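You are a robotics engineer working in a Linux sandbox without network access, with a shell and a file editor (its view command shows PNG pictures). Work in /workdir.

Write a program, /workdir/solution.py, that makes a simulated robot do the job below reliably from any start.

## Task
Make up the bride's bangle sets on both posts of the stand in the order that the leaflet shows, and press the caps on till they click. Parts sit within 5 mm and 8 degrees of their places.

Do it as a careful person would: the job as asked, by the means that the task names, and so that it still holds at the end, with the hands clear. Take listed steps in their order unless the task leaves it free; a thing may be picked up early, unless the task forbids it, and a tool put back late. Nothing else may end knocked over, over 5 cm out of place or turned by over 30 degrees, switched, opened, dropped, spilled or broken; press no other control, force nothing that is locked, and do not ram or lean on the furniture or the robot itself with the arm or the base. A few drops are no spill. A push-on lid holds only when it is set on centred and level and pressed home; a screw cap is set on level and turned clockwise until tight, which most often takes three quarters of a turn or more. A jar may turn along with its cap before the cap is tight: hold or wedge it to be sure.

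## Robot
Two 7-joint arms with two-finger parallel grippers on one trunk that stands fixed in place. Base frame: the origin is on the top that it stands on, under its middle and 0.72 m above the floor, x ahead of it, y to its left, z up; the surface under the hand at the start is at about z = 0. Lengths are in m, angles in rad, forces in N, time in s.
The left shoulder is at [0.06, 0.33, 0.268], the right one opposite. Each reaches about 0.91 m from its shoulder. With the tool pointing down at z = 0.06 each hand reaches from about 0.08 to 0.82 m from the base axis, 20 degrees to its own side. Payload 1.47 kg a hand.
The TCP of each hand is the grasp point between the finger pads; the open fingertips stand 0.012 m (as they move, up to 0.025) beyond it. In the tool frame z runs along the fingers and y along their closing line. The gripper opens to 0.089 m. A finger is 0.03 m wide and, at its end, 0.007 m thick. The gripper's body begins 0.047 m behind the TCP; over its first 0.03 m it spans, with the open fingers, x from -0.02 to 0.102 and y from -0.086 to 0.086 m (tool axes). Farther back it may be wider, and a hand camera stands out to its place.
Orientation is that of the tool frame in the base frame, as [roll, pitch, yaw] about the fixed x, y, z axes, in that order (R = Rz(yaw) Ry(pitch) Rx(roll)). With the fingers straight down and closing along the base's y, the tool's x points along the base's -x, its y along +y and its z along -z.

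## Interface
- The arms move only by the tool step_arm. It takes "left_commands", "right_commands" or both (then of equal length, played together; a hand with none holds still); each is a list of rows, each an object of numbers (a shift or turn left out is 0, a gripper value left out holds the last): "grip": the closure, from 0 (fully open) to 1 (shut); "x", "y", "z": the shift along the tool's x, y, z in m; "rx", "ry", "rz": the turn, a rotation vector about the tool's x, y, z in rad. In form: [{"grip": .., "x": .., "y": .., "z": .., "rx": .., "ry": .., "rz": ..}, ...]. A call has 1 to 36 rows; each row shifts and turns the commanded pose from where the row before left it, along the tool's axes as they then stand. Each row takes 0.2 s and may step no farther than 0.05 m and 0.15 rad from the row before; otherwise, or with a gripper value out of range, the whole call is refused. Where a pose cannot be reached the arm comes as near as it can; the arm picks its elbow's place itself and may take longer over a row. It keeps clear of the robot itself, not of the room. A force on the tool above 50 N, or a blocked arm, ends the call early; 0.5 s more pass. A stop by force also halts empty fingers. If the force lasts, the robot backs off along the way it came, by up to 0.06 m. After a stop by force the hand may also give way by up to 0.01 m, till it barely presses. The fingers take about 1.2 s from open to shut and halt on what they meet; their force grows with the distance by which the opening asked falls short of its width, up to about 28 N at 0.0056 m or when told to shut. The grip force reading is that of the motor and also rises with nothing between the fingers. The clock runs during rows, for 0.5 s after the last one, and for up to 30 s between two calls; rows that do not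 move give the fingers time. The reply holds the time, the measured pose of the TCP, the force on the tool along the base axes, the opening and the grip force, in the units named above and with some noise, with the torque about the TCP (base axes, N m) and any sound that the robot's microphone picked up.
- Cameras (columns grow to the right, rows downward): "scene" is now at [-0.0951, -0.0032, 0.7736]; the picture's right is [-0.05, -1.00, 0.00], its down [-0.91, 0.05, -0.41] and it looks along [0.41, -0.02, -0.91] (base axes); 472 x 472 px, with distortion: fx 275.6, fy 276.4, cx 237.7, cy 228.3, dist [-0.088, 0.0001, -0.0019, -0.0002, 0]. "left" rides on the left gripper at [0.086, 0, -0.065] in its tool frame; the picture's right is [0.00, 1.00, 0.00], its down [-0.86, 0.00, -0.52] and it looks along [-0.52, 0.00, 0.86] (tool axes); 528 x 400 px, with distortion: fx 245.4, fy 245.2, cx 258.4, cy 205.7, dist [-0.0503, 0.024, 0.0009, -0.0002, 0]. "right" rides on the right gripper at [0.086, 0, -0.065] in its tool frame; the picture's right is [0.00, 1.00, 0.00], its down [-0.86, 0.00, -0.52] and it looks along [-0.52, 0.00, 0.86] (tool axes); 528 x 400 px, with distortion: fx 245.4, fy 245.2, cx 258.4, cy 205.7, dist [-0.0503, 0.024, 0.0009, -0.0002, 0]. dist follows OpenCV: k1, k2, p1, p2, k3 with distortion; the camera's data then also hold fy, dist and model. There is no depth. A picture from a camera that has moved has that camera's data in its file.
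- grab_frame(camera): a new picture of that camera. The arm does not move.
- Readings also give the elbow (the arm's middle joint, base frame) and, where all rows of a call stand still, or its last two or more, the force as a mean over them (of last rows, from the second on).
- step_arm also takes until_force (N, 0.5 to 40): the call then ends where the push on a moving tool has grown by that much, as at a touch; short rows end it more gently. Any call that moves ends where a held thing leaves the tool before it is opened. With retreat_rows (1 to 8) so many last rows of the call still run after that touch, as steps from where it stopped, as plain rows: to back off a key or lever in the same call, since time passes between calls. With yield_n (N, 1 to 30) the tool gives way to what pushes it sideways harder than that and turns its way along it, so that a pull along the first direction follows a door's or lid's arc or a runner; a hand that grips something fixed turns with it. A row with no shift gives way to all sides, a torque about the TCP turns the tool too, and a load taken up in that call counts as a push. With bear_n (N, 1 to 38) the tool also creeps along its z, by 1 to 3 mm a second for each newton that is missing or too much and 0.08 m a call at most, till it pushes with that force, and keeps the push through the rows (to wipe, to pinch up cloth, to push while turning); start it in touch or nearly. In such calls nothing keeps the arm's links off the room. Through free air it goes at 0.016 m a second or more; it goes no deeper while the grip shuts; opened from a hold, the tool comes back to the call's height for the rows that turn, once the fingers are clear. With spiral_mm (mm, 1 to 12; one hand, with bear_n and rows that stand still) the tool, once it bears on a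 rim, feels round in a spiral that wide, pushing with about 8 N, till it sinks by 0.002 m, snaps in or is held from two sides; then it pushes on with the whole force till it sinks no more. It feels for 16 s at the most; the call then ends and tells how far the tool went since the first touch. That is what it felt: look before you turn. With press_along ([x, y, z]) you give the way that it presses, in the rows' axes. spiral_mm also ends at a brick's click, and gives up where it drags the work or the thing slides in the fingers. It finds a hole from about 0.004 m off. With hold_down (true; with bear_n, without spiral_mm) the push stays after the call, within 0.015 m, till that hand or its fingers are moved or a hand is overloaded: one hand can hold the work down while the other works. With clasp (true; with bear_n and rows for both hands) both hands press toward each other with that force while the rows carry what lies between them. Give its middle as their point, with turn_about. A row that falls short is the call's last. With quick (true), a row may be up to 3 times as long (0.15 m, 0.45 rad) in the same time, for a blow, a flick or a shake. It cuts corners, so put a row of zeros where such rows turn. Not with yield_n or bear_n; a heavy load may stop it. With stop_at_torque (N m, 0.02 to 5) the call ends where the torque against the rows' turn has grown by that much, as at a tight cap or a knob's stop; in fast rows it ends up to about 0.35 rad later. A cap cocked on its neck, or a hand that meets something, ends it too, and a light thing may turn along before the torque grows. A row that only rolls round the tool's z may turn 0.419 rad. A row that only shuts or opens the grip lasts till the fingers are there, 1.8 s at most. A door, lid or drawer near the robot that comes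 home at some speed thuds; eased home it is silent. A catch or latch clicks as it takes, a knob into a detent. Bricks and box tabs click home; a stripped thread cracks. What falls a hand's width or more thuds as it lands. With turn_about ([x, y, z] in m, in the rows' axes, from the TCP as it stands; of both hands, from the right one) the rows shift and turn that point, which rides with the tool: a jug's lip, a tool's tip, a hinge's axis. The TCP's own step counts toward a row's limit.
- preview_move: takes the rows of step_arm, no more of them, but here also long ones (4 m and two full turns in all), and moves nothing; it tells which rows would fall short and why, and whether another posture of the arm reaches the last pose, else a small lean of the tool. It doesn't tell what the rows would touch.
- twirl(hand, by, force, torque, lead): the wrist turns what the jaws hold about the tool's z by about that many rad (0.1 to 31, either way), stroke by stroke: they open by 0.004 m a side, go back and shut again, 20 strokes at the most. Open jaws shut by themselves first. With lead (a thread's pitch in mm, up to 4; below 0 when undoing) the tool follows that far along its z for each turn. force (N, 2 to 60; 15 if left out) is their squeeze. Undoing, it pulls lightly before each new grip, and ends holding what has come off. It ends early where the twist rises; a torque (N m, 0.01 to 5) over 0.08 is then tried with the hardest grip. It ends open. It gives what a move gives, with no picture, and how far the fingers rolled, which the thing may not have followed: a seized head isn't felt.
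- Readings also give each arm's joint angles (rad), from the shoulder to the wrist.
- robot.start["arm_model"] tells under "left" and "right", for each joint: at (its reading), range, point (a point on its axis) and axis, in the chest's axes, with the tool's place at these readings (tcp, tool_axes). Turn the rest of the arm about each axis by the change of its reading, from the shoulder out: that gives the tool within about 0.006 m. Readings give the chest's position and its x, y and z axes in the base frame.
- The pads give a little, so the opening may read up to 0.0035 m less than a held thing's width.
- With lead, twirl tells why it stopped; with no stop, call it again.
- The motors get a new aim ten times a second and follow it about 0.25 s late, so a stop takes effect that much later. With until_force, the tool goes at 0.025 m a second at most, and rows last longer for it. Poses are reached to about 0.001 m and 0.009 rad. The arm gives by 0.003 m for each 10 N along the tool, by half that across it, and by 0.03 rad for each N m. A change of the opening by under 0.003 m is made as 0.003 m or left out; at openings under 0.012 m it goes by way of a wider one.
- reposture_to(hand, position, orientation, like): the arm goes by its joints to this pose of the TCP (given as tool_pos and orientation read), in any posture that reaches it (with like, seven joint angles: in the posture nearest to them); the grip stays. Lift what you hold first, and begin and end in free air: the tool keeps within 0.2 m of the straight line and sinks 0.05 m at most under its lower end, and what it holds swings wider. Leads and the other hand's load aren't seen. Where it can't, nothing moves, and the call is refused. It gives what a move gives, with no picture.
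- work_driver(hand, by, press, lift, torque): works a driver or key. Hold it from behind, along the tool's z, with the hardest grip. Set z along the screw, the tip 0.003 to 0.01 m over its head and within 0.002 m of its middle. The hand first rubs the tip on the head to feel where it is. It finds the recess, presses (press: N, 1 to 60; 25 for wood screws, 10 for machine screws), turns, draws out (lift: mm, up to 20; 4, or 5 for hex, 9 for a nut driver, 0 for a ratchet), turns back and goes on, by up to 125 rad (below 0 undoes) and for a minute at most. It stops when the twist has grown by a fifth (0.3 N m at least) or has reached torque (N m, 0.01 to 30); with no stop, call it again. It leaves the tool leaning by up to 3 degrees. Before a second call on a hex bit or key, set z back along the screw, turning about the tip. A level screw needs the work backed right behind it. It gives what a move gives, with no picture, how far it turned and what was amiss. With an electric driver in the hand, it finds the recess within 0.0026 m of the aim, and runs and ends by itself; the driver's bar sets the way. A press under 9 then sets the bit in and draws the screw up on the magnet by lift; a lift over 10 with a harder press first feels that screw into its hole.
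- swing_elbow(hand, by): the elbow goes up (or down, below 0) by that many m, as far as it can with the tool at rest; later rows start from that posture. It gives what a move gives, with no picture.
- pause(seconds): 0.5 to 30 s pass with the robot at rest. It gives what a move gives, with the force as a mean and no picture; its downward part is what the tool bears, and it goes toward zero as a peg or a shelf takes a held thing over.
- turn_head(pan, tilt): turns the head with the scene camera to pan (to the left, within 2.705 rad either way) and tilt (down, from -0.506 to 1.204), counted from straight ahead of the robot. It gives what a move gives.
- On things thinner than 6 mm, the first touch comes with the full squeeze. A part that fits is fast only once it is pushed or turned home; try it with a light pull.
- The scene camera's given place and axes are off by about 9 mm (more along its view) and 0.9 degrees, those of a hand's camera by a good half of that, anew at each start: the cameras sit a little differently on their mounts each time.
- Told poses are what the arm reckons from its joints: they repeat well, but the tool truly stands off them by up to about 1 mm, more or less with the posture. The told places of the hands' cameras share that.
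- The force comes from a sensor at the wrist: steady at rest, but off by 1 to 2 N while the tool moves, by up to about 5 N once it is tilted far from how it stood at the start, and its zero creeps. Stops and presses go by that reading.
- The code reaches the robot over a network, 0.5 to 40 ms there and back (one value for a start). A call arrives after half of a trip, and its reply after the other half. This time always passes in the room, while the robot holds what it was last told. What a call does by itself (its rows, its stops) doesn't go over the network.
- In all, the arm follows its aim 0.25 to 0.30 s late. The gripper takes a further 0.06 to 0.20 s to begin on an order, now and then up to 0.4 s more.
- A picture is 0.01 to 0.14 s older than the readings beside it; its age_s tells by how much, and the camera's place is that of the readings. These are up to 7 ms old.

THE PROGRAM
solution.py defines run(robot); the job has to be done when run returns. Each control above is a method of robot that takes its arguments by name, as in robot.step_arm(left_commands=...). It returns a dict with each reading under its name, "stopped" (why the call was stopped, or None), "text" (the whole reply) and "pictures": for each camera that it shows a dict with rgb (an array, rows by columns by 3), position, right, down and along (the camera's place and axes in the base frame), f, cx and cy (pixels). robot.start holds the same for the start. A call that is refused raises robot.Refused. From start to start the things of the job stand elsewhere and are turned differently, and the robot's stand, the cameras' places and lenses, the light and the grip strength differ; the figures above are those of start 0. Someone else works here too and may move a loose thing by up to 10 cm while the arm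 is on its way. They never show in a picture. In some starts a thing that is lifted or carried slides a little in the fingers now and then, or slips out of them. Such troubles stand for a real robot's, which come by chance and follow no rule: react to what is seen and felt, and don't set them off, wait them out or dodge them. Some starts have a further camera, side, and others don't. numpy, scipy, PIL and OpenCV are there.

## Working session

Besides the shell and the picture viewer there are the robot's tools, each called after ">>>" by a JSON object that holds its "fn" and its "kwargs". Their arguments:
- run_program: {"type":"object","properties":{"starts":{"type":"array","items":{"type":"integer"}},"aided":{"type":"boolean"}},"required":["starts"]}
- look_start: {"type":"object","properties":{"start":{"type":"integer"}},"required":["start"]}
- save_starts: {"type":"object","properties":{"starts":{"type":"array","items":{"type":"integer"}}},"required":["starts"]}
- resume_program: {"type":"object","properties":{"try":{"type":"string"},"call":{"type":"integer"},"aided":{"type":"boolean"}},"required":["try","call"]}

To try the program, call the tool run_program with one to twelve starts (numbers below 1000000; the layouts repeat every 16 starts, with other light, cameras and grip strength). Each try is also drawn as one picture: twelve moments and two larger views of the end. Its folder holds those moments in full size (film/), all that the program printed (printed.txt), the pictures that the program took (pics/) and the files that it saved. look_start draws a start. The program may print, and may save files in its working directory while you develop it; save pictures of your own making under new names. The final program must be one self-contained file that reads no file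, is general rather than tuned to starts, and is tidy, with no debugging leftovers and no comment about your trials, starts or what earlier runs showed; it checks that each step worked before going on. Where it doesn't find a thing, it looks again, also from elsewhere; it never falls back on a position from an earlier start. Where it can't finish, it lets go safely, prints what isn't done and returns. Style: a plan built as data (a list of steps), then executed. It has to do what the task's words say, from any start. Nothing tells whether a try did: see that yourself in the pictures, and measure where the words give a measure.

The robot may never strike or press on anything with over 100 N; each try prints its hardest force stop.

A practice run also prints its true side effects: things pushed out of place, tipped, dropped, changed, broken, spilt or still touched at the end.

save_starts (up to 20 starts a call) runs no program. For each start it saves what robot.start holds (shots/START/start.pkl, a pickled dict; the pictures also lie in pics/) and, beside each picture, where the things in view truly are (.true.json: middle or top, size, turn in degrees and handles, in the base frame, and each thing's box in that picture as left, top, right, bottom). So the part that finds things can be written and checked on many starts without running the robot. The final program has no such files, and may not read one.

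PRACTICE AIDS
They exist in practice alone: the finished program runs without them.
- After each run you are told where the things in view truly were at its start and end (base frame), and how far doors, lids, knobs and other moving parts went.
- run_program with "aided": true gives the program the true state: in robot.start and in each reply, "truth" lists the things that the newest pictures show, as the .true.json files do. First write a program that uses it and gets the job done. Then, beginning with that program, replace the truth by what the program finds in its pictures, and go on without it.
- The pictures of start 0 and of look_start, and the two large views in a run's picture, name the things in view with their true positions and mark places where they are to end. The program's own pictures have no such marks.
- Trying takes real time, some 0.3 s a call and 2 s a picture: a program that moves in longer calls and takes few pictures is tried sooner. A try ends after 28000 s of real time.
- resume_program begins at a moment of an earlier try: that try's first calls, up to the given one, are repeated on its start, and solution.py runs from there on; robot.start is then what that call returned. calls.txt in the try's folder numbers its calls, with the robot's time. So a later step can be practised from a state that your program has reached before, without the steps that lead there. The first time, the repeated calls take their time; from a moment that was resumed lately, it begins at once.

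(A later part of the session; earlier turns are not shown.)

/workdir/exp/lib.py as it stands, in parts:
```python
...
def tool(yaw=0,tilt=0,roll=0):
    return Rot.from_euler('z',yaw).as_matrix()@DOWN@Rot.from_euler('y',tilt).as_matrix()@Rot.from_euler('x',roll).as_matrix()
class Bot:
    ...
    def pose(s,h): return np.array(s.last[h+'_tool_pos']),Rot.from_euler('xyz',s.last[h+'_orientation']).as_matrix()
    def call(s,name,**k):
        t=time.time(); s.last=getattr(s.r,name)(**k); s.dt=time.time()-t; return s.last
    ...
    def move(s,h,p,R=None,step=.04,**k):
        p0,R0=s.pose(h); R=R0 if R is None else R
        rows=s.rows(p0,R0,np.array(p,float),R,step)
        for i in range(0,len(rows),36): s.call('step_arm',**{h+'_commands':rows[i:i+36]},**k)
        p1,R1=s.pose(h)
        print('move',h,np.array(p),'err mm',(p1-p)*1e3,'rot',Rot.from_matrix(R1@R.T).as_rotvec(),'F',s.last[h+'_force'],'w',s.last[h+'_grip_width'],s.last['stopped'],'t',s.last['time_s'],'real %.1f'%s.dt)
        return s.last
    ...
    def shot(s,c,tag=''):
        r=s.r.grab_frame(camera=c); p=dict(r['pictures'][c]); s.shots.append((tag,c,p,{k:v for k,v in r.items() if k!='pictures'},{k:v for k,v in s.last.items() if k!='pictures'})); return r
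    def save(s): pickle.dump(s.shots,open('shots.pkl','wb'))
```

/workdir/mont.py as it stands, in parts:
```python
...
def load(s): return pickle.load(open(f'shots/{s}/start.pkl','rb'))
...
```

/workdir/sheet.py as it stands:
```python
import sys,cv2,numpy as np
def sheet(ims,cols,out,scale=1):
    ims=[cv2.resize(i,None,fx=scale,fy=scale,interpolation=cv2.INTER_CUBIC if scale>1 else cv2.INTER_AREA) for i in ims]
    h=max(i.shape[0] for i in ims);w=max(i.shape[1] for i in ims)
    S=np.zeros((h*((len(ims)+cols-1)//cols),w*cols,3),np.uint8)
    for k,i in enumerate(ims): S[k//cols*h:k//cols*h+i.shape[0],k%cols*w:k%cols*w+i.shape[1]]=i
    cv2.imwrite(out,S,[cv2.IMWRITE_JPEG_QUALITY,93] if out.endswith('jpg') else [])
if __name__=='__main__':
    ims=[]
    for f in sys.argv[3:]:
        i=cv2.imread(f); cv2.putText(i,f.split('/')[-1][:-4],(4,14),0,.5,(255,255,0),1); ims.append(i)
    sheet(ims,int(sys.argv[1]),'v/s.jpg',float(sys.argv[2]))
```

View /workdir/v/s.jpg

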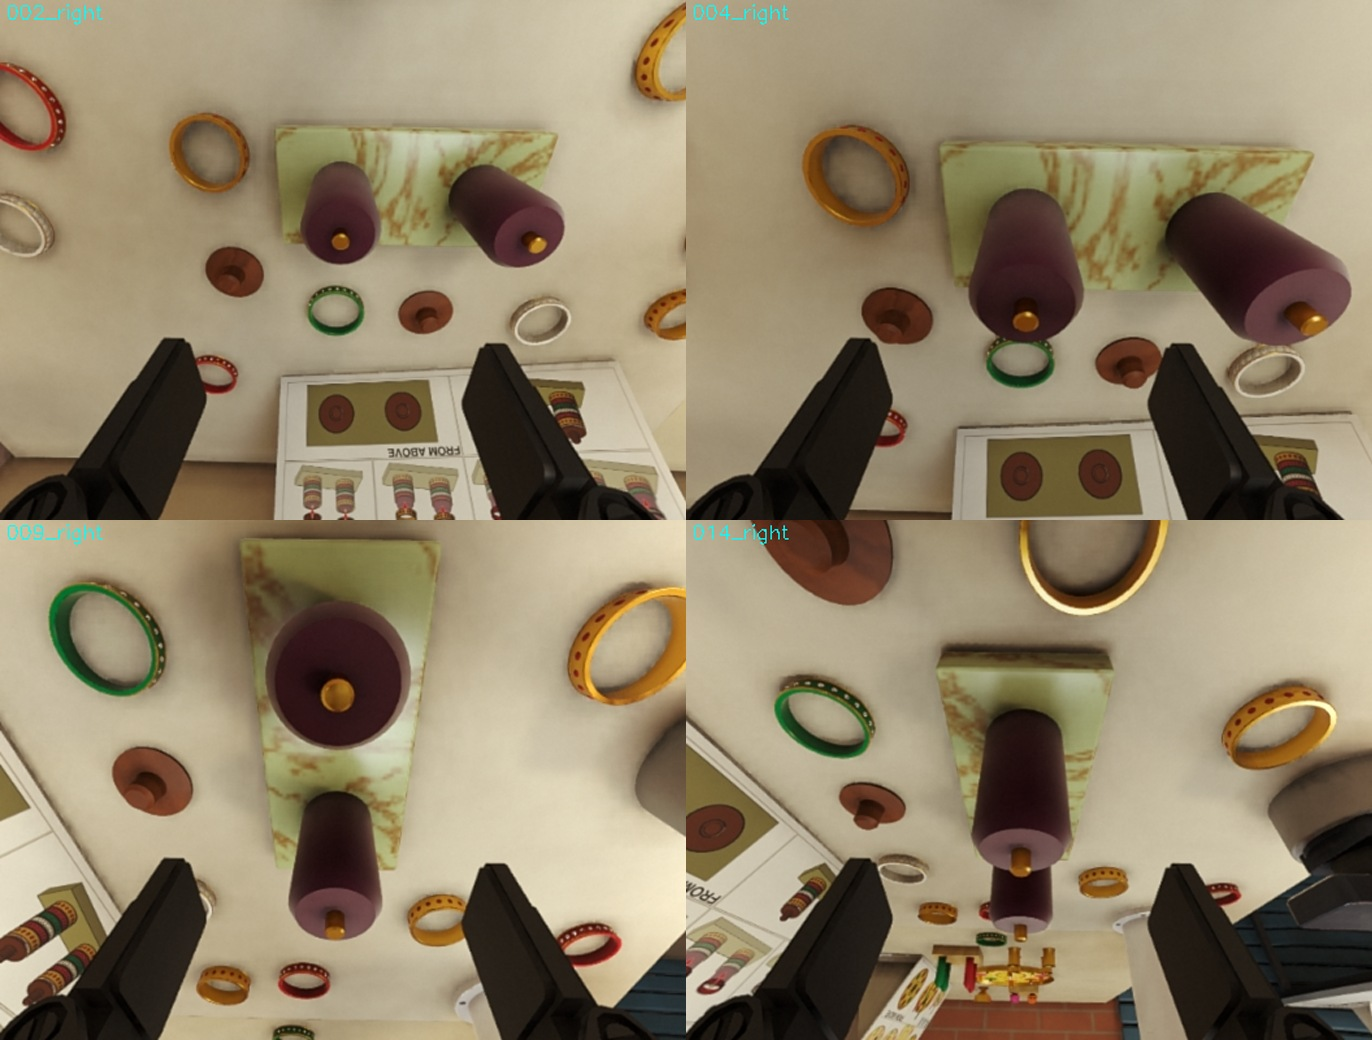

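```bash
cd /workdir; cat > exp/kin.py <<'E'
def rot(axis, angle):
    """Rotation matrices about a base axis (0, 1, 2) for an array of angles."""
    angle = np.asarray(angle, float)
    i, j = (axis + 1) % 3, (axis + 2) % 3
    R = np.zeros(angle.shape + (3, 3))
    R[..., axis, axis] = 1
    R[..., i, i] = R[..., j, j] = np.cos(angle)
    R[..., j, i] = np.sin(angle)
    R[..., i, j] = -R[..., j, i]
    return R
def wrap(a): return (a+np.pi)%(2*np.pi)-np.pi
AX=(2,1,2,1,2,1,2)
CAPS=[ # link, a, b, r   (link -1: base; 7: tool)
 (0,(0,0,-.25),(0,0,-.12),.05),
 (1,(0,0,-.10),(0,-.02,0),.048),(1,(0,-.03,0),(0,.05,0),.052),
 (2,(0,.062,.0),(0,.06,.07),.042),(2,(0,.06,.07),(0,0,.16),.045),(2,(0,0,.16),(0,0,.2),.045),
 (3,(0,0,.21),(.0525,-.02,.293),.046),(3,(.0525,-.025,.293),(.0525,.06,.293),.047),
 (4,(0,.06,0),(-.06,.055,.07),.04),(4,(-.06,.055,.07),(-.0775,0,.15),.042),(4,(-.0775,0,.15),(-.0775,0,.23),.04),
 (5,(0,0,-.11),(0,.045,-.04),.037),(5,(0,.05,-.04),(0,.05,0),.036),
 (6,(0,0,0),(-.076,0,.01),.042),(6,(-.076,0,0),(-.076,0,.09),.04),
]
class Kin:
    def __init__(s,start,h):
        m=start['arm_model'][h]; P=np.array(m['point']); A=np.array(m['axis']); q=np.array(m['at'])
        s.lo,s.hi=np.array(m['range']).T; s.S=P[0]+np.array(start['chest position'])
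        R=np.eye(3); s.sign=np.ones(7); s.off=[]; P=np.vstack([P,m['tcp']])
        for i in range(7):
            s.sign[i]=np.sign(A[i]@R[:,AX[i]]); R=R@rot(AX[i],s.sign[i]*q[i]); s.off.append(R.T@(P[i+1]-P[i]))
        s.Rt=R.T@np.array(m['tool_axes']).T; s.off=np.array(s.off)
        s.Rt=Rot.from_matrix(s.Rt).as_matrix()
        s.up=s.off[1]+s.off[2]; s.off[2]=s.up; s.off[1]=0
    def fk(s,q):
        q=np.atleast_2d(q)*s.sign; R=np.broadcast_to(np.eye(3),(len(q),3,3)); p=np.broadcast_to(s.S,(len(q),3)); F=[(R,p)]
        for i in range(7):
            R=R@rot(AX[i],q[:,i]); F.append((R,p)); p=p+R@s.off[i]
        F.append((R@s.Rt,p)); return F
    def ik(s,p,R,q7):
        R7=R@s.Rt.T; R6=R7@rot(2,-q7*s.sign[6]); w=p-R7@s.off[6]-R6@s.off[5]-s.S
        a,b=s.off[2],s.off[3]; la,lb=np.linalg.norm(a),np.linalg.norm(b)
        with np.errstate(invalid='ignore'):
            q4=np.arccos(((w*w).sum(1)-la*la-lb*lb)/(2*la*lb))+np.arctan2(a[0],a[2])-np.arctan2(b[0],b[2])
            u=rot(1,-q4)@a+b; v=np.einsum('nji,nj->ni',R6,w)
            sp=np.arccos(u[:,2]/np.hypot(v[:,0],v[:,2]))
        out=[]
        for k in(1,-1):
            q6=k*sp-np.arctan2(v[:,0],v[:,2]); t=np.einsum('nij,nj->ni',rot(1,q6),v)
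            q5=np.arctan2(u[:,1],u[:,0])-np.arctan2(t[:,1],t[:,0])
            M=R6@rot(1,-q6)@rot(2,-q5)@rot(1,-q4)
            for f in(1,-1):
                out.append(np.stack([np.arctan2(f*M[:,1,2],f*M[:,0,2]),f*np.arccos(np.clip(M[:,2,2],-1,1)),np.arctan2(f*M[:,2,1],-f*M[:,2,0]),q4,wrap(q5),wrap(q6),q7*s.sign[6]],1)*s.sign)
        Q=np.vstack(out); return Q[((Q>s.lo)&(Q<s.hi)).all(1)]
E
cat > t1.py <<'E'
exec(open('exp/lib.py').read());exec(open('exp/kin.py').read())
from sheet import sheet
def proj(c,X):
    Y=(X-c['position'])@np.array([c['right'],c['down'],c['along']]).T
    return cv2.projectPoints(Y,np.zeros(3),np.zeros(3),np.array([[c['f'],0,c['cx']],[0,c.get('fy',c['f']),c['cy']],[0,0,1]]),np.array(c.get('dist',[0]*5),float))[0][:,0],Y[:,2]
if __name__=='__main__':
  ims=[]
  for s,crop in((14,(110,50,400,290)),(1,(0,60,472,340)),(7,(150,30,472,340)),(4,(0,40,472,380))):
    d=pickle.load(open(f'shots/{s}/start.pkl','rb'));c=d['pictures']['scene'];z=900/(crop[2]-crop[0]);z=min(z,620/(crop[3]-crop[1]));im=cv2.resize(c['rgb'][:,:,::-1],None,fx=z,fy=z,interpolation=cv2.INTER_CUBIC)
    for h in('left','right'):
        k=Kin(d,h);q=np.array(d[h+'_joint angles']);F=k.fk(q)
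        if s==1:
            print(k.off,k.sign,k.Rt,F[-1][1],d[h+'_tool_pos']); print(k.ik(F[-1][1][0],F[-1][0][0],q[6:]),q)
        m=np.zeros(im.shape[:2],np.uint8)
        for l,a,b,r in CAPS:
            X=F[l][1]+np.linspace(a,b,6)@F[l][0][0].T;uv,D=proj(c,X)
            for (u,v),dd in zip(uv,D):
                if dd>.1 and abs(u)<900 and abs(v)<900: cv2.circle(m,(int(u*z),int(v*z)),int(r*c['f']/dd*z),1,-1)
        cv2.drawContours(im,cv2.findContours(m,cv2.RETR_LIST,cv2.CHAIN_APPROX_NONE)[0],-1,(255,0,0),1)
    ims.append(im[int(crop[1]*z):int(crop[3]*z),int(crop[0]*z):int(crop[2]*z)])
  sheet(ims,2,'v/s.jpg',.85)
E
python3 t1.py
```

```text
[[ 0.      0.      0.    ]
 [ 0.      0.      0.    ]
 [ 0.0526  0.      0.293 ]
 [-0.0774 -0.      0.3425]
 [ 0.      0.      0.    ]
 [-0.0759  0.      0.0969]
 [ 0.      0.      0.1498]] [-1.  1. -1.  1. -1.  1. -1.] [[-1.      0.0001  0.0001]
 [-0.0001 -1.     -0.0001]
 [ 0.0001 -0.0001  1.    ]] [[0.3752 0.27   0.3304]] [0.3752, 0.2701, 0.3305]
[[-1.8446  0.827   2.4206  2.208  -0.508   1.613  -2.405 ]
 [ 1.297  -0.827  -0.721   2.208  -0.508   1.613  -2.405 ]] [ 1.297 -0.827 -0.721  2.208 -0.508  1.613 -2.405]
[[ 0.      0.      0.    ]
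 [ 0.      0.      0.    ]
 [ 0.0525 -0.      0.2931]
 [-0.0775  0.0001  0.3424]
 [ 0.      0.      0.    ]
 [-0.076   0.      0.097 ]
 [ 0.     -0.      0.1498]] [1. 1. 1. 1. 1. 1. 1.] [[-1.     -0.0001  0.    ]
 [ 0.0001 -1.     -0.    ]
 [ 0.     -0.      1.    ]] [[ 0.4572 -0.0727  0.2633]] [0.4571, -0.0723, 0.2638]
[[-2.1106  0.009   2.6876  1.948  -0.005   1.203  -2.562 ]
 [ 1.031  -0.009  -0.454   1.948  -0.005   1.203  -2.562 ]] [ 1.031 -0.009 -0.454  1.948 -0.005  1.203 -2.562]
```

View /workdir/v/s.jpg

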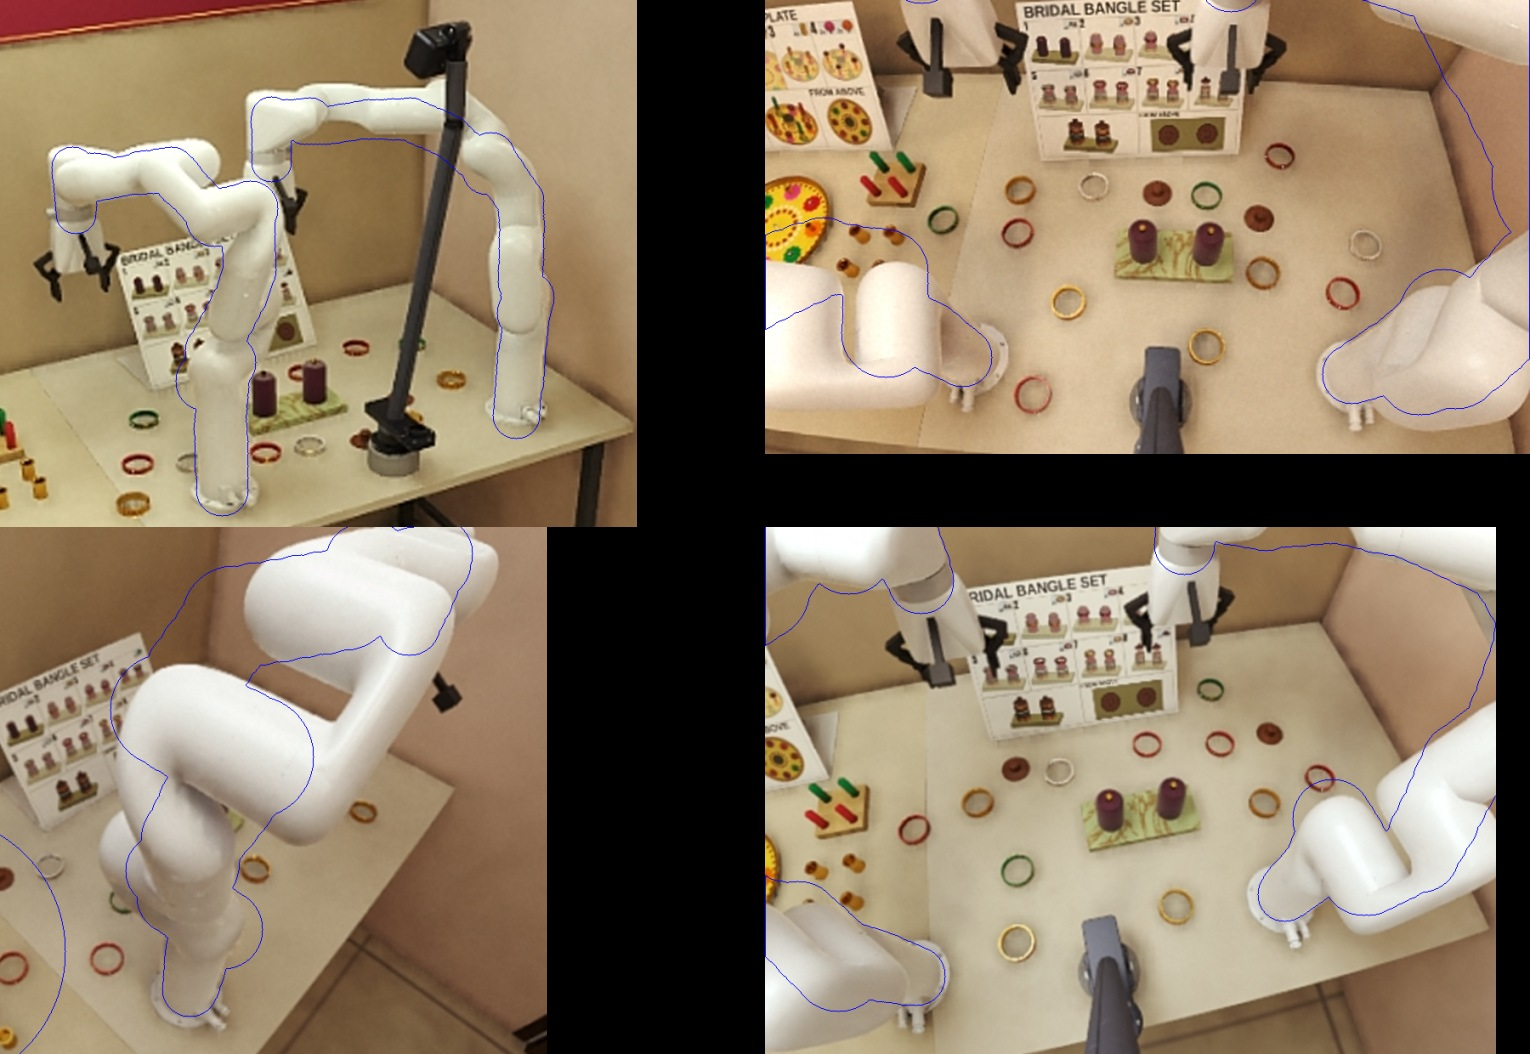

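```bash
cd /workdir; cat > exp/e2.py <<'E'
def best(k,p,R):
    Q=k.ik(np.array(p,float),R,np.arange(-2.9,2.9,.02))
    F=k.fk(Q); cost=-F[4][1][:,2]*10+np.abs(Q[:,2])+np.abs(Q[:,4])+.05*Q[:,6]**2
    return Q[np.argmin(cost)]
def go(b,k,h,p,R,q=None):
    q=best(k,p,R) if q is None else q
    try:
        t=b.last['time_s']
        r=b.call('reposture_to',hand=h,position=list(map(float,p)),orientation=list(Rot.from_matrix(R).as_euler('xyz')),like=list(map(float,q)))
        print('go',h,np.array(p),'q',q.round(2),'dq',(r[h+'_joint angles']-q).round(3),'err',(b.pose(h)[0]-p)*1e3,r['stopped'],'dt %.1f real %.1f'%(r['time_s']-t,b.dt)); return True
    except b.r.Refused as e: print('REFUSED',p,q.round(2),e); return False
def run(robot):
    b=Bot(robot); K={h:Kin(robot.start,h) for h in('left','right')}
    rng=np.random.default_rng(0)
    for i in range(26):
        for h in K:
            k=K[h]
            while True:
                az=rng.uniform(-.4,1.9) if h=='left' else rng.uniform(-.1,.9); r=rng.uniform(.2,.42)
                p=k.S+[r*np.cos(az),r*np.sin(az),0];p[2]=rng.uniform(.2,.45)
                R=tool(az+np.pi+rng.uniform(-1.5,1.5),rng.uniform(-.3,.3))
                Q=k.ik(p,R,np.arange(-2.5,2.5,.05)); F=k.fk(Q); E=F[4][1]
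                Q=Q[(E[:,2]>.47)&(E[:,1]>-.42)&(np.abs(E[:,1])>.2)&(np.abs(Q[:,2])<1.6)&(np.abs(Q[:,4])<1.6)]
                if len(Q): break
            go(b,k,h,p,R,Q[rng.integers(len(Q))])
            if i<8:
                q0=np.array(b.last[h+'_joint angles'])
                b.move(h,b.pose(h)[0]-[0,0,.05]);q1=np.array(b.last[h+'_joint angles'])
                b.move(h,b.pose(h)[0]+[0,0,.05]);q2=np.array(b.last[h+'_joint angles']); print('   down',q1-q0,'back',q2-q0)
        b.shot('scene')
    b.save()
E
cat exp/lib.py exp/kin.py exp/e2.py > solution.py
```

```text
(no output)
```

>>> {"fn": "run_program", "kwargs": {"starts": [14], "aided": true}}

```text
start 14: the program ran to its end; ended at 152 s after 110 calls; force stops 0; side effects: none; picture: runs/003_start14/film.png
truly, at the start (base frame, m): kara bangle middle [0.094, 0.499, 0.008], turned -178.0 degrees; kara bangle middle [0.231, -0.283, 0.008], turned -28.0 degrees; lac bangle middle [0.471, -0.182, 0.006], turned -161.0 degrees; lac bangle middle [0.148, 0.203, 0.006], turned 111.0 degrees; lac bangle middle [0.425, -0.303, 0.006], turned 173.0 degrees; lac bangle middle [0.388, 0.364, 0.006], turned -175.0 degrees; pearl bangle middle [0.131, 0.114, 0.006], turned 179.0 degrees; pearl bangle middle [0.184, 0.345, 0.006], turned -170.0 degrees; lac bangle middle [0.418, -0.017, 0.006], turned 139.0 degrees; lac bangle middle [0.226, 0.44, 0.006], turned -94.0 degrees; kara bangle middle [0.402, 0.181, 0.008], turned -111.0 degrees; kara bangle middle [0.12, -0.105, 0.008], turned -84.0 degrees; post cap middle [0.1, 0.005, 0.013], turned -29.0 degrees; post cap middle [0.216, -0.144, 0.013], turned 62.0 degrees; candle middle [0.445, 0.645, 0.039], turned 180.0 degrees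; candle middle [0.385, 0.645, 0.039], turned 180.0 degrees
truly, at the end (base frame, m): kara bangle middle [0.094, 0.499, 0.008], turned -178.0 degrees; kara bangle middle [0.231, -0.283, 0.008], turned -28.0 degrees; lac bangle middle [0.471, -0.182, 0.006], turned -161.0 degrees; lac bangle middle [0.148, 0.203, 0.006], turned 111.0 degrees; lac bangle middle [0.425, -0.303, 0.006], turned 173.0 degrees; lac bangle middle [0.388, 0.364, 0.006], turned -175.0 degrees; pearl bangle middle [0.131, 0.114, 0.006], turned 179.0 degrees; pearl bangle middle [0.184, 0.345, 0.006], turned -170.0 degrees; lac bangle middle [0.418, -0.017, 0.006], turned 139.0 degrees; lac bangle middle [0.226, 0.44, 0.006], turned -94.0 degrees; kara bangle middle [0.402, 0.181, 0.008], turned -111.0 degrees; kara bangle middle [0.12, -0.105, 0.008], turned -84.0 degrees; post cap middle [0.1, 0.005, 0.013], turned -29.0 degrees; post cap middle [0.216, -0.144, 0.013], turned 62.0 degrees; candle ferrule middle [0.215, 0.64, 0.017], turned 180.0 degrees; candle ferrule middle [0.215, 0.715, 0.017], turned 180.0 degrees
 [ 0.041  0.008 -0.017  0.002 -0.024 -0.011  0.026] err [-0.3068 -0.2226  0.1193] None dt 2.8 real 1.5
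go right [ 0.3262 -0.1725  0.2409] q [ 0.48 -0.48  0.07  2.44 -0.02  1.28 -0.5 ] dq [ 0.004  0.003 -0.003 -0.001 -0.004  0.001  0.004] err [0.219  0.2813 0.2141] None dt 2.5 real 1.4
go left [0.1593 0.6146 0.3269] q [-2.63 -0.83  0.82  2.12  0.6   1.89  0.15] dq [ 0.1    0.07  -0.033  0.009 -0.048 -0.05   0.072] err [ 0.4292 -0.2536  0.4325] None dt 3.2 real 1.7
go right [ 0.436  -0.2932  0.3222] q [ 0.08 -0.32  0.11  2.1  -0.15  1.4  -1.35] dq [-0.004  0.002  0.001 -0.     0.001  0.001 -0.003] err [ 0.0944 -0.4765 -0.3115] None dt 1.7 real 1.0
go left [-0.0309  0.6951  0.3203] q [-0.79 -0.57 -0.76  2.14 -0.45  1.44  1.35] dq [-0.033  0.017  0.018 -0.     0.021 -0.008 -0.017] err [-0.361  -0.245   0.1849] None dt 2.7 real 1.6
go right [ 0.2072 -0.1741  0.4087] q [ 0.2  -0.79  0.29  2.1   0.21  1.91 -0.  ] dq [ 0.012 -0.004 -0.006  0.003 -0.002 -0.003  0.007] err [-0.3265 -0.0023  0.3529] None dt 2.3 real 1.2
go left [-0.0554  0.6836  0.3214] q [-0.75 -0.91 -0.78  2.29 -0.67  1.37  0.35] dq [ 0.003 -0.001  0.001 -0.    -0.003  0.005  0.001] err [ 0.5734 -0.6113 -0.0838] None dt 1.9 real 1.0
go right [ 0.3666 -0.1164  0.3998] q [-0.48 -0.72  0.72  2.    0.44  1.53  0.1 ] dq [ 0.038  0.029 -0.014 -0.002 -0.028 -0.007  0.024] err [-0.07   -0.0468 -0.4991] None dt 1.4 real 0.9
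go left [0.3378 0.3631 0.3044] q [ 1.07 -0.84 -0.82  2.21 -0.43  1.76  0.7 ] dq [-0.069  0.055  0.03   0.003  0.039 -0.026 -0.054] err [ 0.2457 -0.5999  0.538 ] None dt 2.8 real 1.6
go right [ 0.422  -0.3661  0.413 ] q [-0.37 -0.41  0.25  1.91 -0.01  1.57  1.05] dq [ 0.01   0.004 -0.007  0.001 -0.006  0.     0.006] err [ 0.1426 -0.4931 -0.169 ] None dt 1.7 real 0.9
go left [0.0942 0.7447 0.4109] q [-0.88 -0.48 -0.47  2.   -0.2   1.29 -0.05] dq [-0.004 -0.001  0.004  0.002  0.004 -0.004 -0.001] err [ 0.0186 -0.0956  0.4524] None dt 2.9 real 1.7
go right [ 0.3964 -0.1862  0.4285] q [ 0.84 -0.54 -0.28  2.   -0.2   1.45  0.25] dq [-0.042  0.008  0.029 -0.001  0.016 -0.001 -0.016] err [-0.2596  0.0293 -0.1594] None dt 2.1 real 1.3
go left [0.1525 0.5781 0.3919] q [-2.14 -0.62  0.57  1.97  0.27  1.94 -0.2 ] dq [-0.032 -0.016  0.017  0.001  0.01   0.005 -0.016] err [ 0.1627 -0.4587 -0.2131] None dt 2.2 real 1.2
go right [ 0.3647 -0.3379  0.3071] q [-0.2  -0.65  0.14  2.39  0.08  1.35  0.15] dq [-0.006 -0.007  0.003  0.005  0.005 -0.004 -0.003] err [-0.3517 -0.1983  0.1651] None dt 1.8 real 1.0
```

```bash
cd /workdir; grep -v '^move' runs/*_start14/printed.txt | cut -c1-220 | head -36; grep REF runs/*_start14/printed.txt
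```

```text
go left [0.1857 0.557  0.2102] q [-0.64 -0.87 -0.5   2.73 -0.21  1.18 -1.3 ] dq [ 0.016 -0.004 -0.015 -0.002 -0.014  0.002  0.008] err [ 0.145   0.2193 -0.2434] None dt 5.3 real 2.8
   down [-0.007  0.063 -0.066  0.11  -0.042 -0.168 -0.02 ] back [ 0.004 -0.005  0.     0.003 -0.003  0.002  0.007]
go right [ 0.3752 -0.155   0.3359] q [ 0.7  -0.45 -0.25  2.17  0.08  1.37 -1.35] dq [-0.016 -0.001  0.01   0.004  0.008 -0.001 -0.006] err [-0.0053 -0.6232 -0.4062] None dt 1.9 real 1.3
   down [-0.007  0.005 -0.005  0.136  0.001 -0.138 -0.025] back [-0.007  0.     0.007 -0.002  0.001  0.    -0.002]
go left [0.4189 0.181  0.2084] q [-0.96 -0.36  1.18  2.19  0.43  1.3   0.3 ] dq [ 0.052  0.035 -0.038  0.005 -0.034 -0.019  0.032] err [ 0.2029 -0.0183  0.1036] None dt 2.6 real 1.7
   down [-0.059  0.113  0.12   0.093 -0.06  -0.177  0.052] back [ 0.    -0.006  0.     0.002  0.007  0.003 -0.007]
go right [ 0.3004 -0.2163  0.3057] q [ 0.45 -0.7  -0.14  2.42  0.13  1.48  1.3 ] dq [-0.04   0.005  0.029  0.     0.015  0.005 -0.019] err [-0.1408 -0.6244 -0.4718] None dt 3.7 real 2.2
   down [-0.011  0.004  0.004  0.139  0.005 -0.14  -0.031] back [-0.016  0.     0.013  0.     0.007  0.001 -0.009]
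go left [0.2022 0.6415 0.3538] q [-0.36 -0.87 -0.55  2.34 -0.43  1.29  0.05] dq [-0.002  0.003 -0.001 -0.001  0.003 -0.002 -0.006] err [-0.2184 -0.0469 -0.0463] None dt 2.7 real 1.9
   down [-0.031 -0.02  -0.045  0.145 -0.046 -0.125  0.007] back [-0.012  0.003  0.011  0.003  0.007 -0.003 -0.006]
go right [ 0.3459 -0.1403  0.3721] q [ 1.51 -0.4  -0.76  1.87 -0.16  1.76  0.55] dq [-1.059 -0.255  0.629  0.481  0.297 -0.237  0.605] err [-41.1448 -69.4152 -53.3117] stopped (right hand): the arm was blocked (forearm o
   down [-0.012 -0.003  0.003  0.145  0.004 -0.136 -0.028] back [-0.017 -0.003  0.012  0.004  0.006  0.002 -0.007]
go left [0.1567 0.6305 0.2776] q [-0.87 -0.81 -0.31  2.6  -0.28  1.11  0.2 ] dq [ 0.004  0.002 -0.004 -0.002 -0.003  0.003  0.002] err [-0.0824  0.297  -0.1605] None dt 1.5 real 0.8
   down [-0.014  0.026 -0.034  0.128 -0.036 -0.152  0.007] back [ 0.001 -0.002  0.     0.    -0.001  0.002  0.   ]
go right [ 0.375  -0.2469  0.2805] q [ 0.84 -0.5  -0.46  2.29 -0.23  1.41 -0.05] dq [-0.254 -0.085  0.209  0.036  0.226  0.064  0.703] err [-42.3724  18.9537  23.2327] stopped (right hand): the arm was blocked; the comma
   down [-0.014  0.012 -0.007  0.136 -0.003 -0.143 -0.018] back [-0.019  0.     0.014  0.     0.007  0.002 -0.005]
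go left [0.4073 0.5201 0.2568] q [-1.82 -0.21  1.19  2.    0.24  1.47  0.15] dq [ 0.011  0.003 -0.01   0.002 -0.001 -0.002  0.005] err [ 0.2373 -0.5369  0.2106] None dt 2.5 real 1.3
   down [-0.003  0.09   0.054  0.108 -0.061 -0.157  0.054] back [-0.003 -0.011 -0.001  0.002  0.007  0.    -0.008]
go right [ 0.2553 -0.1696  0.4191] q [ 0.4  -0.67  0.11  2.06  0.16  1.79  1.15] dq [-0.022 -0.005  0.013  0.002  0.008 -0.    -0.012] err [-0.5299  0.1378 -0.0211] None dt 1.3 real 0.8
   down [-0.004 -0.054  0.011  0.179  0.011 -0.12  -0.021] back [-0.011  0.     0.005 -0.001  0.006  0.004 -0.007]
go left [0.3586 0.3139 0.3991] q [ 0.91 -0.47 -0.5   1.9  -0.34  1.9  -0.45] dq [-0.05   0.01   0.032  0.003  0.012 -0.009 -0.019] err [ 0.0671  0.0489 -0.0811] None dt 3.8 real 2.5
   down [-0.022 -0.037 -0.007  0.173 -0.013 -0.133  0.024] back [-0.024  0.005  0.017  0.002  0.007 -0.004 -0.009]
go right [ 0.2789 -0.3083  0.3451] q [ 0.06 -0.97  0.06  2.45 -0.01  1.57  0.6 ] dq [-0.008 -0.002  0.     0.     0.007  0.    -0.005] err [-0.0992 -0.2345  0.5169] None dt 1.4 real 1.2
   down [ 0.002 -0.049  0.006  0.166  0.003 -0.117  0.004] back [-0.005 -0.001  0.002  0.     0.     0.    -0.003]
go left [0.4666 0.3541 0.2913] q [ 1.16 -0.59 -1.    2.12 -0.44  1.34 -0.8 ] dq [-0.042  0.035  0.023  0.006  0.034 -0.019 -0.029] err [-0.059  -0.4681 -0.4775] None dt 1.4 real 0.9
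   down [-0.003  0.021 -0.064  0.119 -0.019 -0.144 -0.007] back [-0.008 -0.002  0.005  0.004  0.002 -0.003 -0.002]
go right [ 0.4465 -0.193   0.325 ] q [ 1.13 -0.38 -0.65  2.07 -0.26  1.32  0.45] dq [-0.707 -0.376  0.458  0.241  0.166  0.169  0.095] err [-108.8872  -92.7788   31.426 ] stopped (right hand): the arm was blocked; the co
   down [-0.019 -0.025 -0.003  0.158 -0.009 -0.131 -0.004] back [-0.019 -0.004  0.012  0.003  0.007  0.    -0.007]
go left [-0.0678  0.7184  0.315 ] q [-2.01 -0.24  0.1   2.04  0.03  1.34  0.75] dq [ 0.072  0.001 -0.065  0.002 -0.014 -0.002  0.009] err [-0.6205 -0.2826 -0.2113] None dt 4.2 real 3.3
   down [ 0.016  0.012 -0.014  0.133 -0.003 -0.147  0.002] back [ 0.03  -0.002 -0.026  0.002 -0.007 -0.002  0.005]
go right [ 0.2854 -0.1455  0.3836] q [ 0.06 -0.83  0.27  2.28  0.42  1.54 -1.05] dq [-0.01  -0.003  0.006  0.002  0.006 -0.    -0.006] err [ 0.1152  0.4731 -0.3209] None dt 2.5 real 1.6
   down [ 0.021 -0.042  0.019  0.162  0.024 -0.115 -0.026] back [-0.002  0.     0.     0.     0.     0.002  0.002]
go left [0.4171 0.2814 0.4319] q [-1.04 -0.4   0.71  1.72  0.51  1.89  1.  ] dq [ 0.034  0.012 -0.023  0.001 -0.014 -0.007  0.011] err [0.0275 1.338  0.144 ] None dt 2.6 real 1.4
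go right [ 0.3212 -0.0131  0.2372] q [ 1.74 -0.35 -0.89  2.26 -0.05  1.07 -1.4 ] dq [-1.148 -0.3    0.785  0.011  0.321  0.307  0.215] err [  -9.3271 -112.1672  134.709 ] stopped (right hand): the arm was blocked; the co
go left [0.0842 0.6347 0.2581] q [-0.43 -0.95 -0.65  2.55 -0.77  1.47  1.65] dq [ 0.022 -0.011 -0.013 -0.005 -0.011  0.015  0.01 ] err [-0.1196  0.4639  0.3068] None dt 3.1 real 1.7
go right [ 0.3292 -0.2035  0.4328] q [-0.35 -0.7   0.52  1.96  0.21  1.74  1.05] dq [ 0.035  0.009 -0.014  0.002 -0.019 -0.007  0.018] err [ 0.0869 -0.29    0.4457] None dt 3.3 real 1.7
```

```bash
cd /workdir; grep blocked runs/*_start14/printed.txt | sed 's/dq.*stopped//' | cut -c1-200; cat > t2.py <<'E'
from t1 import *
S=pickle.load(open('runs/003_start14/shots.pkl','rb'))
d=pickle.load(open('shots/14/start.pkl','rb'))
ims=[]
for i in (1,2,3,5,8,10,13,17):
    _,_,c,_,r=S[i];crop=(120,40,400,290);z=1.7;im=cv2.resize(c['rgb'][:,:,::-1],None,fx=z,fy=z,interpolation=cv2.INTER_CUBIC)
    for h in('left','right'):
        k=Kin(d,h);q=np.array(r[h+'_joint angles']);F=k.fk(q)
        m=np.zeros(im.shape[:2],np.uint8)
        for l,a,b,rr in CAPS:
            X=F[l][1]+(np.linspace(a,b,6)*[1,-1,1])@F[l][0][0].T;uv,D=proj(c,X)
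            for (u,v),dd in zip(uv,D): cv2.circle(m,(int(u*z),int(v*z)),int(rr*c['f']/dd*z),1,-1)
        cv2.drawContours(im,cv2.findContours(m,cv2.RETR_LIST,cv2.CHAIN_APPROX_NONE)[0],-1,(255,0,0),1)
        for f in F: cv2.circle(im,tuple((proj(c,f[1])[0][0]*z).astype(int)),2,(0,0,255),-1)
    ims.append(im[int(crop[1]*z):int(crop[3]*z),int(crop[0]*z):int(crop[2]*z)])
sheet(ims,4,'v/s.jpg',1)
E
python3 t2.py
```

```text
go right [ 0.3459 -0.1403  0.3721] q [ 1.51 -0.4  -0.76  1.87 -0.16  1.76  0.55]  (right hand): the arm was blocked (forearm on something outside); the commanded pose is now the measured one dt 1.9 re
go right [ 0.375  -0.2469  0.2805] q [ 0.84 -0.5  -0.46  2.29 -0.23  1.41 -0.05]  (right hand): the arm was blocked; the commanded pose is now the measured one dt 1.5 real 0.9
go right [ 0.4465 -0.193   0.325 ] q [ 1.13 -0.38 -0.65  2.07 -0.26  1.32  0.45]  (right hand): the arm was blocked; the commanded pose is now the measured one dt 1.4 real 1.0
go right [ 0.3212 -0.0131  0.2372] q [ 1.74 -0.35 -0.89  2.26 -0.05  1.07 -1.4 ]  (right hand): the arm was blocked; the commanded pose is now the measured one dt 1.6 real 1.0
```

View /workdir/v/s.jpg

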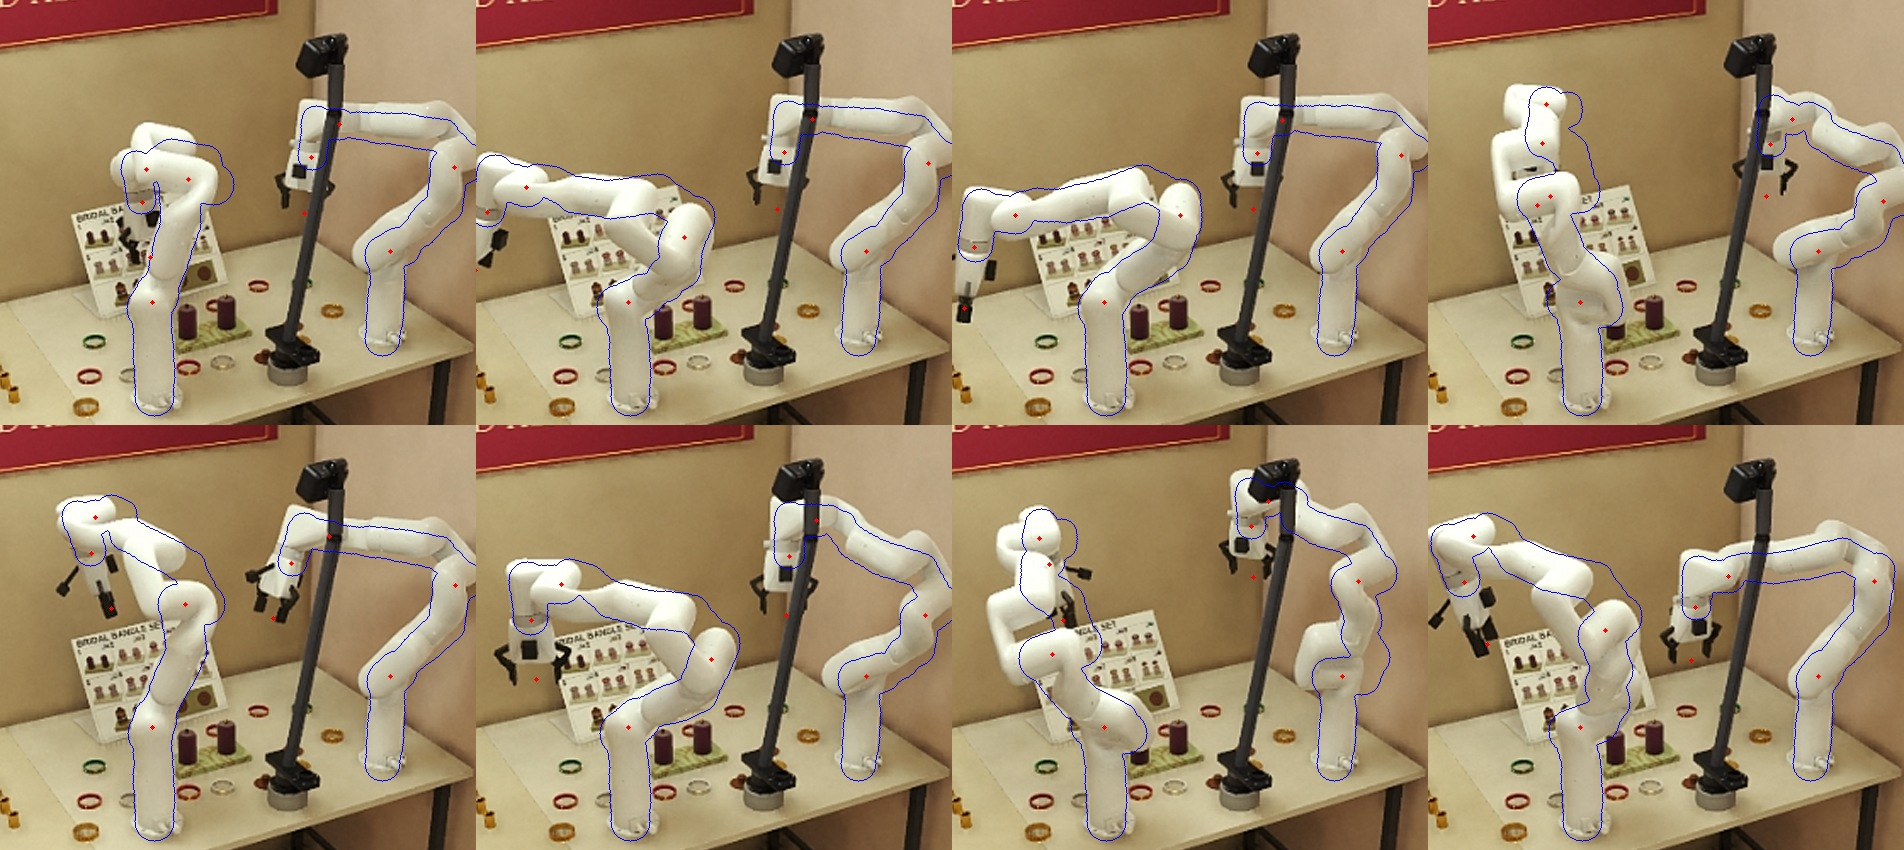

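```bash
cd /workdir; cat > t3.py <<'E'
from t1 import *
S=pickle.load(open('runs/003_start14/shots.pkl','rb'))
d=pickle.load(open('shots/14/start.pkl','rb'))
V=[(s[2],s[4]) for s in S]
for s in range(20):
    e=pickle.load(open(f'shots/{s}/start.pkl','rb')); V.append((e['pictures']['scene'],e))
M=[]
for c,r in V:
    f=cv2.GaussianBlur(c['rgb'].astype(np.float32),(0,0),.7); sat=(f.max(2)-f.min(2))/(f.max(2)+1)
    M.append((sat>.24)&(f.max(2)>80))
g=np.mgrid[-.15:.15:.006,-.15:.15:.006,-.2:.38:.006].transpose(1,2,3,0)
ims=[]
for l in range(1,7):
    cnt=np.zeros(g.shape[:3]).ravel();n=cnt.copy()
    for h in('left','right'):
        k=Kin(d,h)
        for (c,r),m in zip(V,M):
            F=k.fk(np.array(r[h+'_joint angles']));X=F[l][1]+(g.reshape(-1,3)*[1,k.sign[0],1])@F[l][0][0].T
            Y=(X-c['position'])@np.array([c['right'],c['down'],c['along']]).T;x=Y[:,:2]/Y[:,2:];r2=(x*x).sum(1,keepdims=True)
            uv=np.round(x*(1+c.get('dist',[0])[0]*np.minimum(r2,2))*c['f']+[c['cx'],c['cy']]).astype(int)
            ok=(Y[:,2]>.35)&(uv>=0).all(1)&(uv<m.shape[::-1]).all(1);cnt[ok]+=m[uv[ok,1],uv[ok,0]];n+=ok
    v=(cnt/np.maximum(n,1)).reshape(g.shape[:3])
    for ax in(1,0):
        im=cv2.applyColorMap((np.clip(v.min(ax)*12,0,1)*255).astype(np.uint8).T[::-1].copy(),cv2.COLORMAP_BONE);im=cv2.resize(im,None,fx=6,fy=6,interpolation=cv2.INTER_LINEAR)
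        for t in np.arange(-.2,.38,.05): cv2.line(im,(0,int((.379-t)*1000)),(300,int((.379-t)*1000)),(0,0,255) if abs(t)<.001 else (0,160,0))
        for t in range(3,300,50): cv2.line(im,(t,0),(t,600),(0,0,255) if t==153 else (0,160,0))
        cv2.putText(im,f'L{l} '+'yx'[ax]+'z',(5,20),0,.6,(255,0,0),2);ims.append(im)
sheet(ims,6,'v/s.jpg',.9)
def back(c,uv,z=0):
    x=cv2.undistortPoints(np.array([[uv]],float),np.array([[c['f'],0,c['cx']],[0,c.get('fy',c['f']),c['cy']],[0,0,1]]),np.array(c.get('dist',[0]*5),float))[0,0]
    r=x[0]*c['right']+x[1]*c['down']+c['along'];return c['position']+r*(z-c['position'][2])/r[2]
for s,uvs in((0,[(770,150),(907,590)]),(4,[(717,122),(932,519)]),(2,[(750,113),(902,546)]),(9,[(886,215)])):
    c=pickle.load(open(f'shots/{s}/start.pkl','rb'))['pictures']['scene'];print(s,[back(c,(u/2,v/2+40)) for u,v in uvs])
c=pickle.load(open(f'shots/0/start.pkl','rb'))['pictures']['scene'];print('floor',back(c,(730/2,650/2+40),-.72))
c=pickle.load(open(f'shots/9/start.pkl','rb'))['pictures']['scene'];print('floor',back(c,((1790-944)/2,465/2+40),-.72))
E
python3 t3.py
```

```text
0 [array([ 0.7158, -0.6313,  0.    ]), array([-0.1068, -0.6113,  0.    ])]
4 [array([ 0.7316, -0.7121,  0.    ]), array([-0.0997, -0.6992,  0.    ])]
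2 [array([ 0.7537, -0.6495,  0.    ]), array([-0.1063, -0.6371,  0.    ])]
9 [array([-0.108 , -1.1154,  0.    ])]
floor [-0.2102 -0.6414 -0.72  ]
floor [-0.4447 -1.1424 -0.72  ]
```

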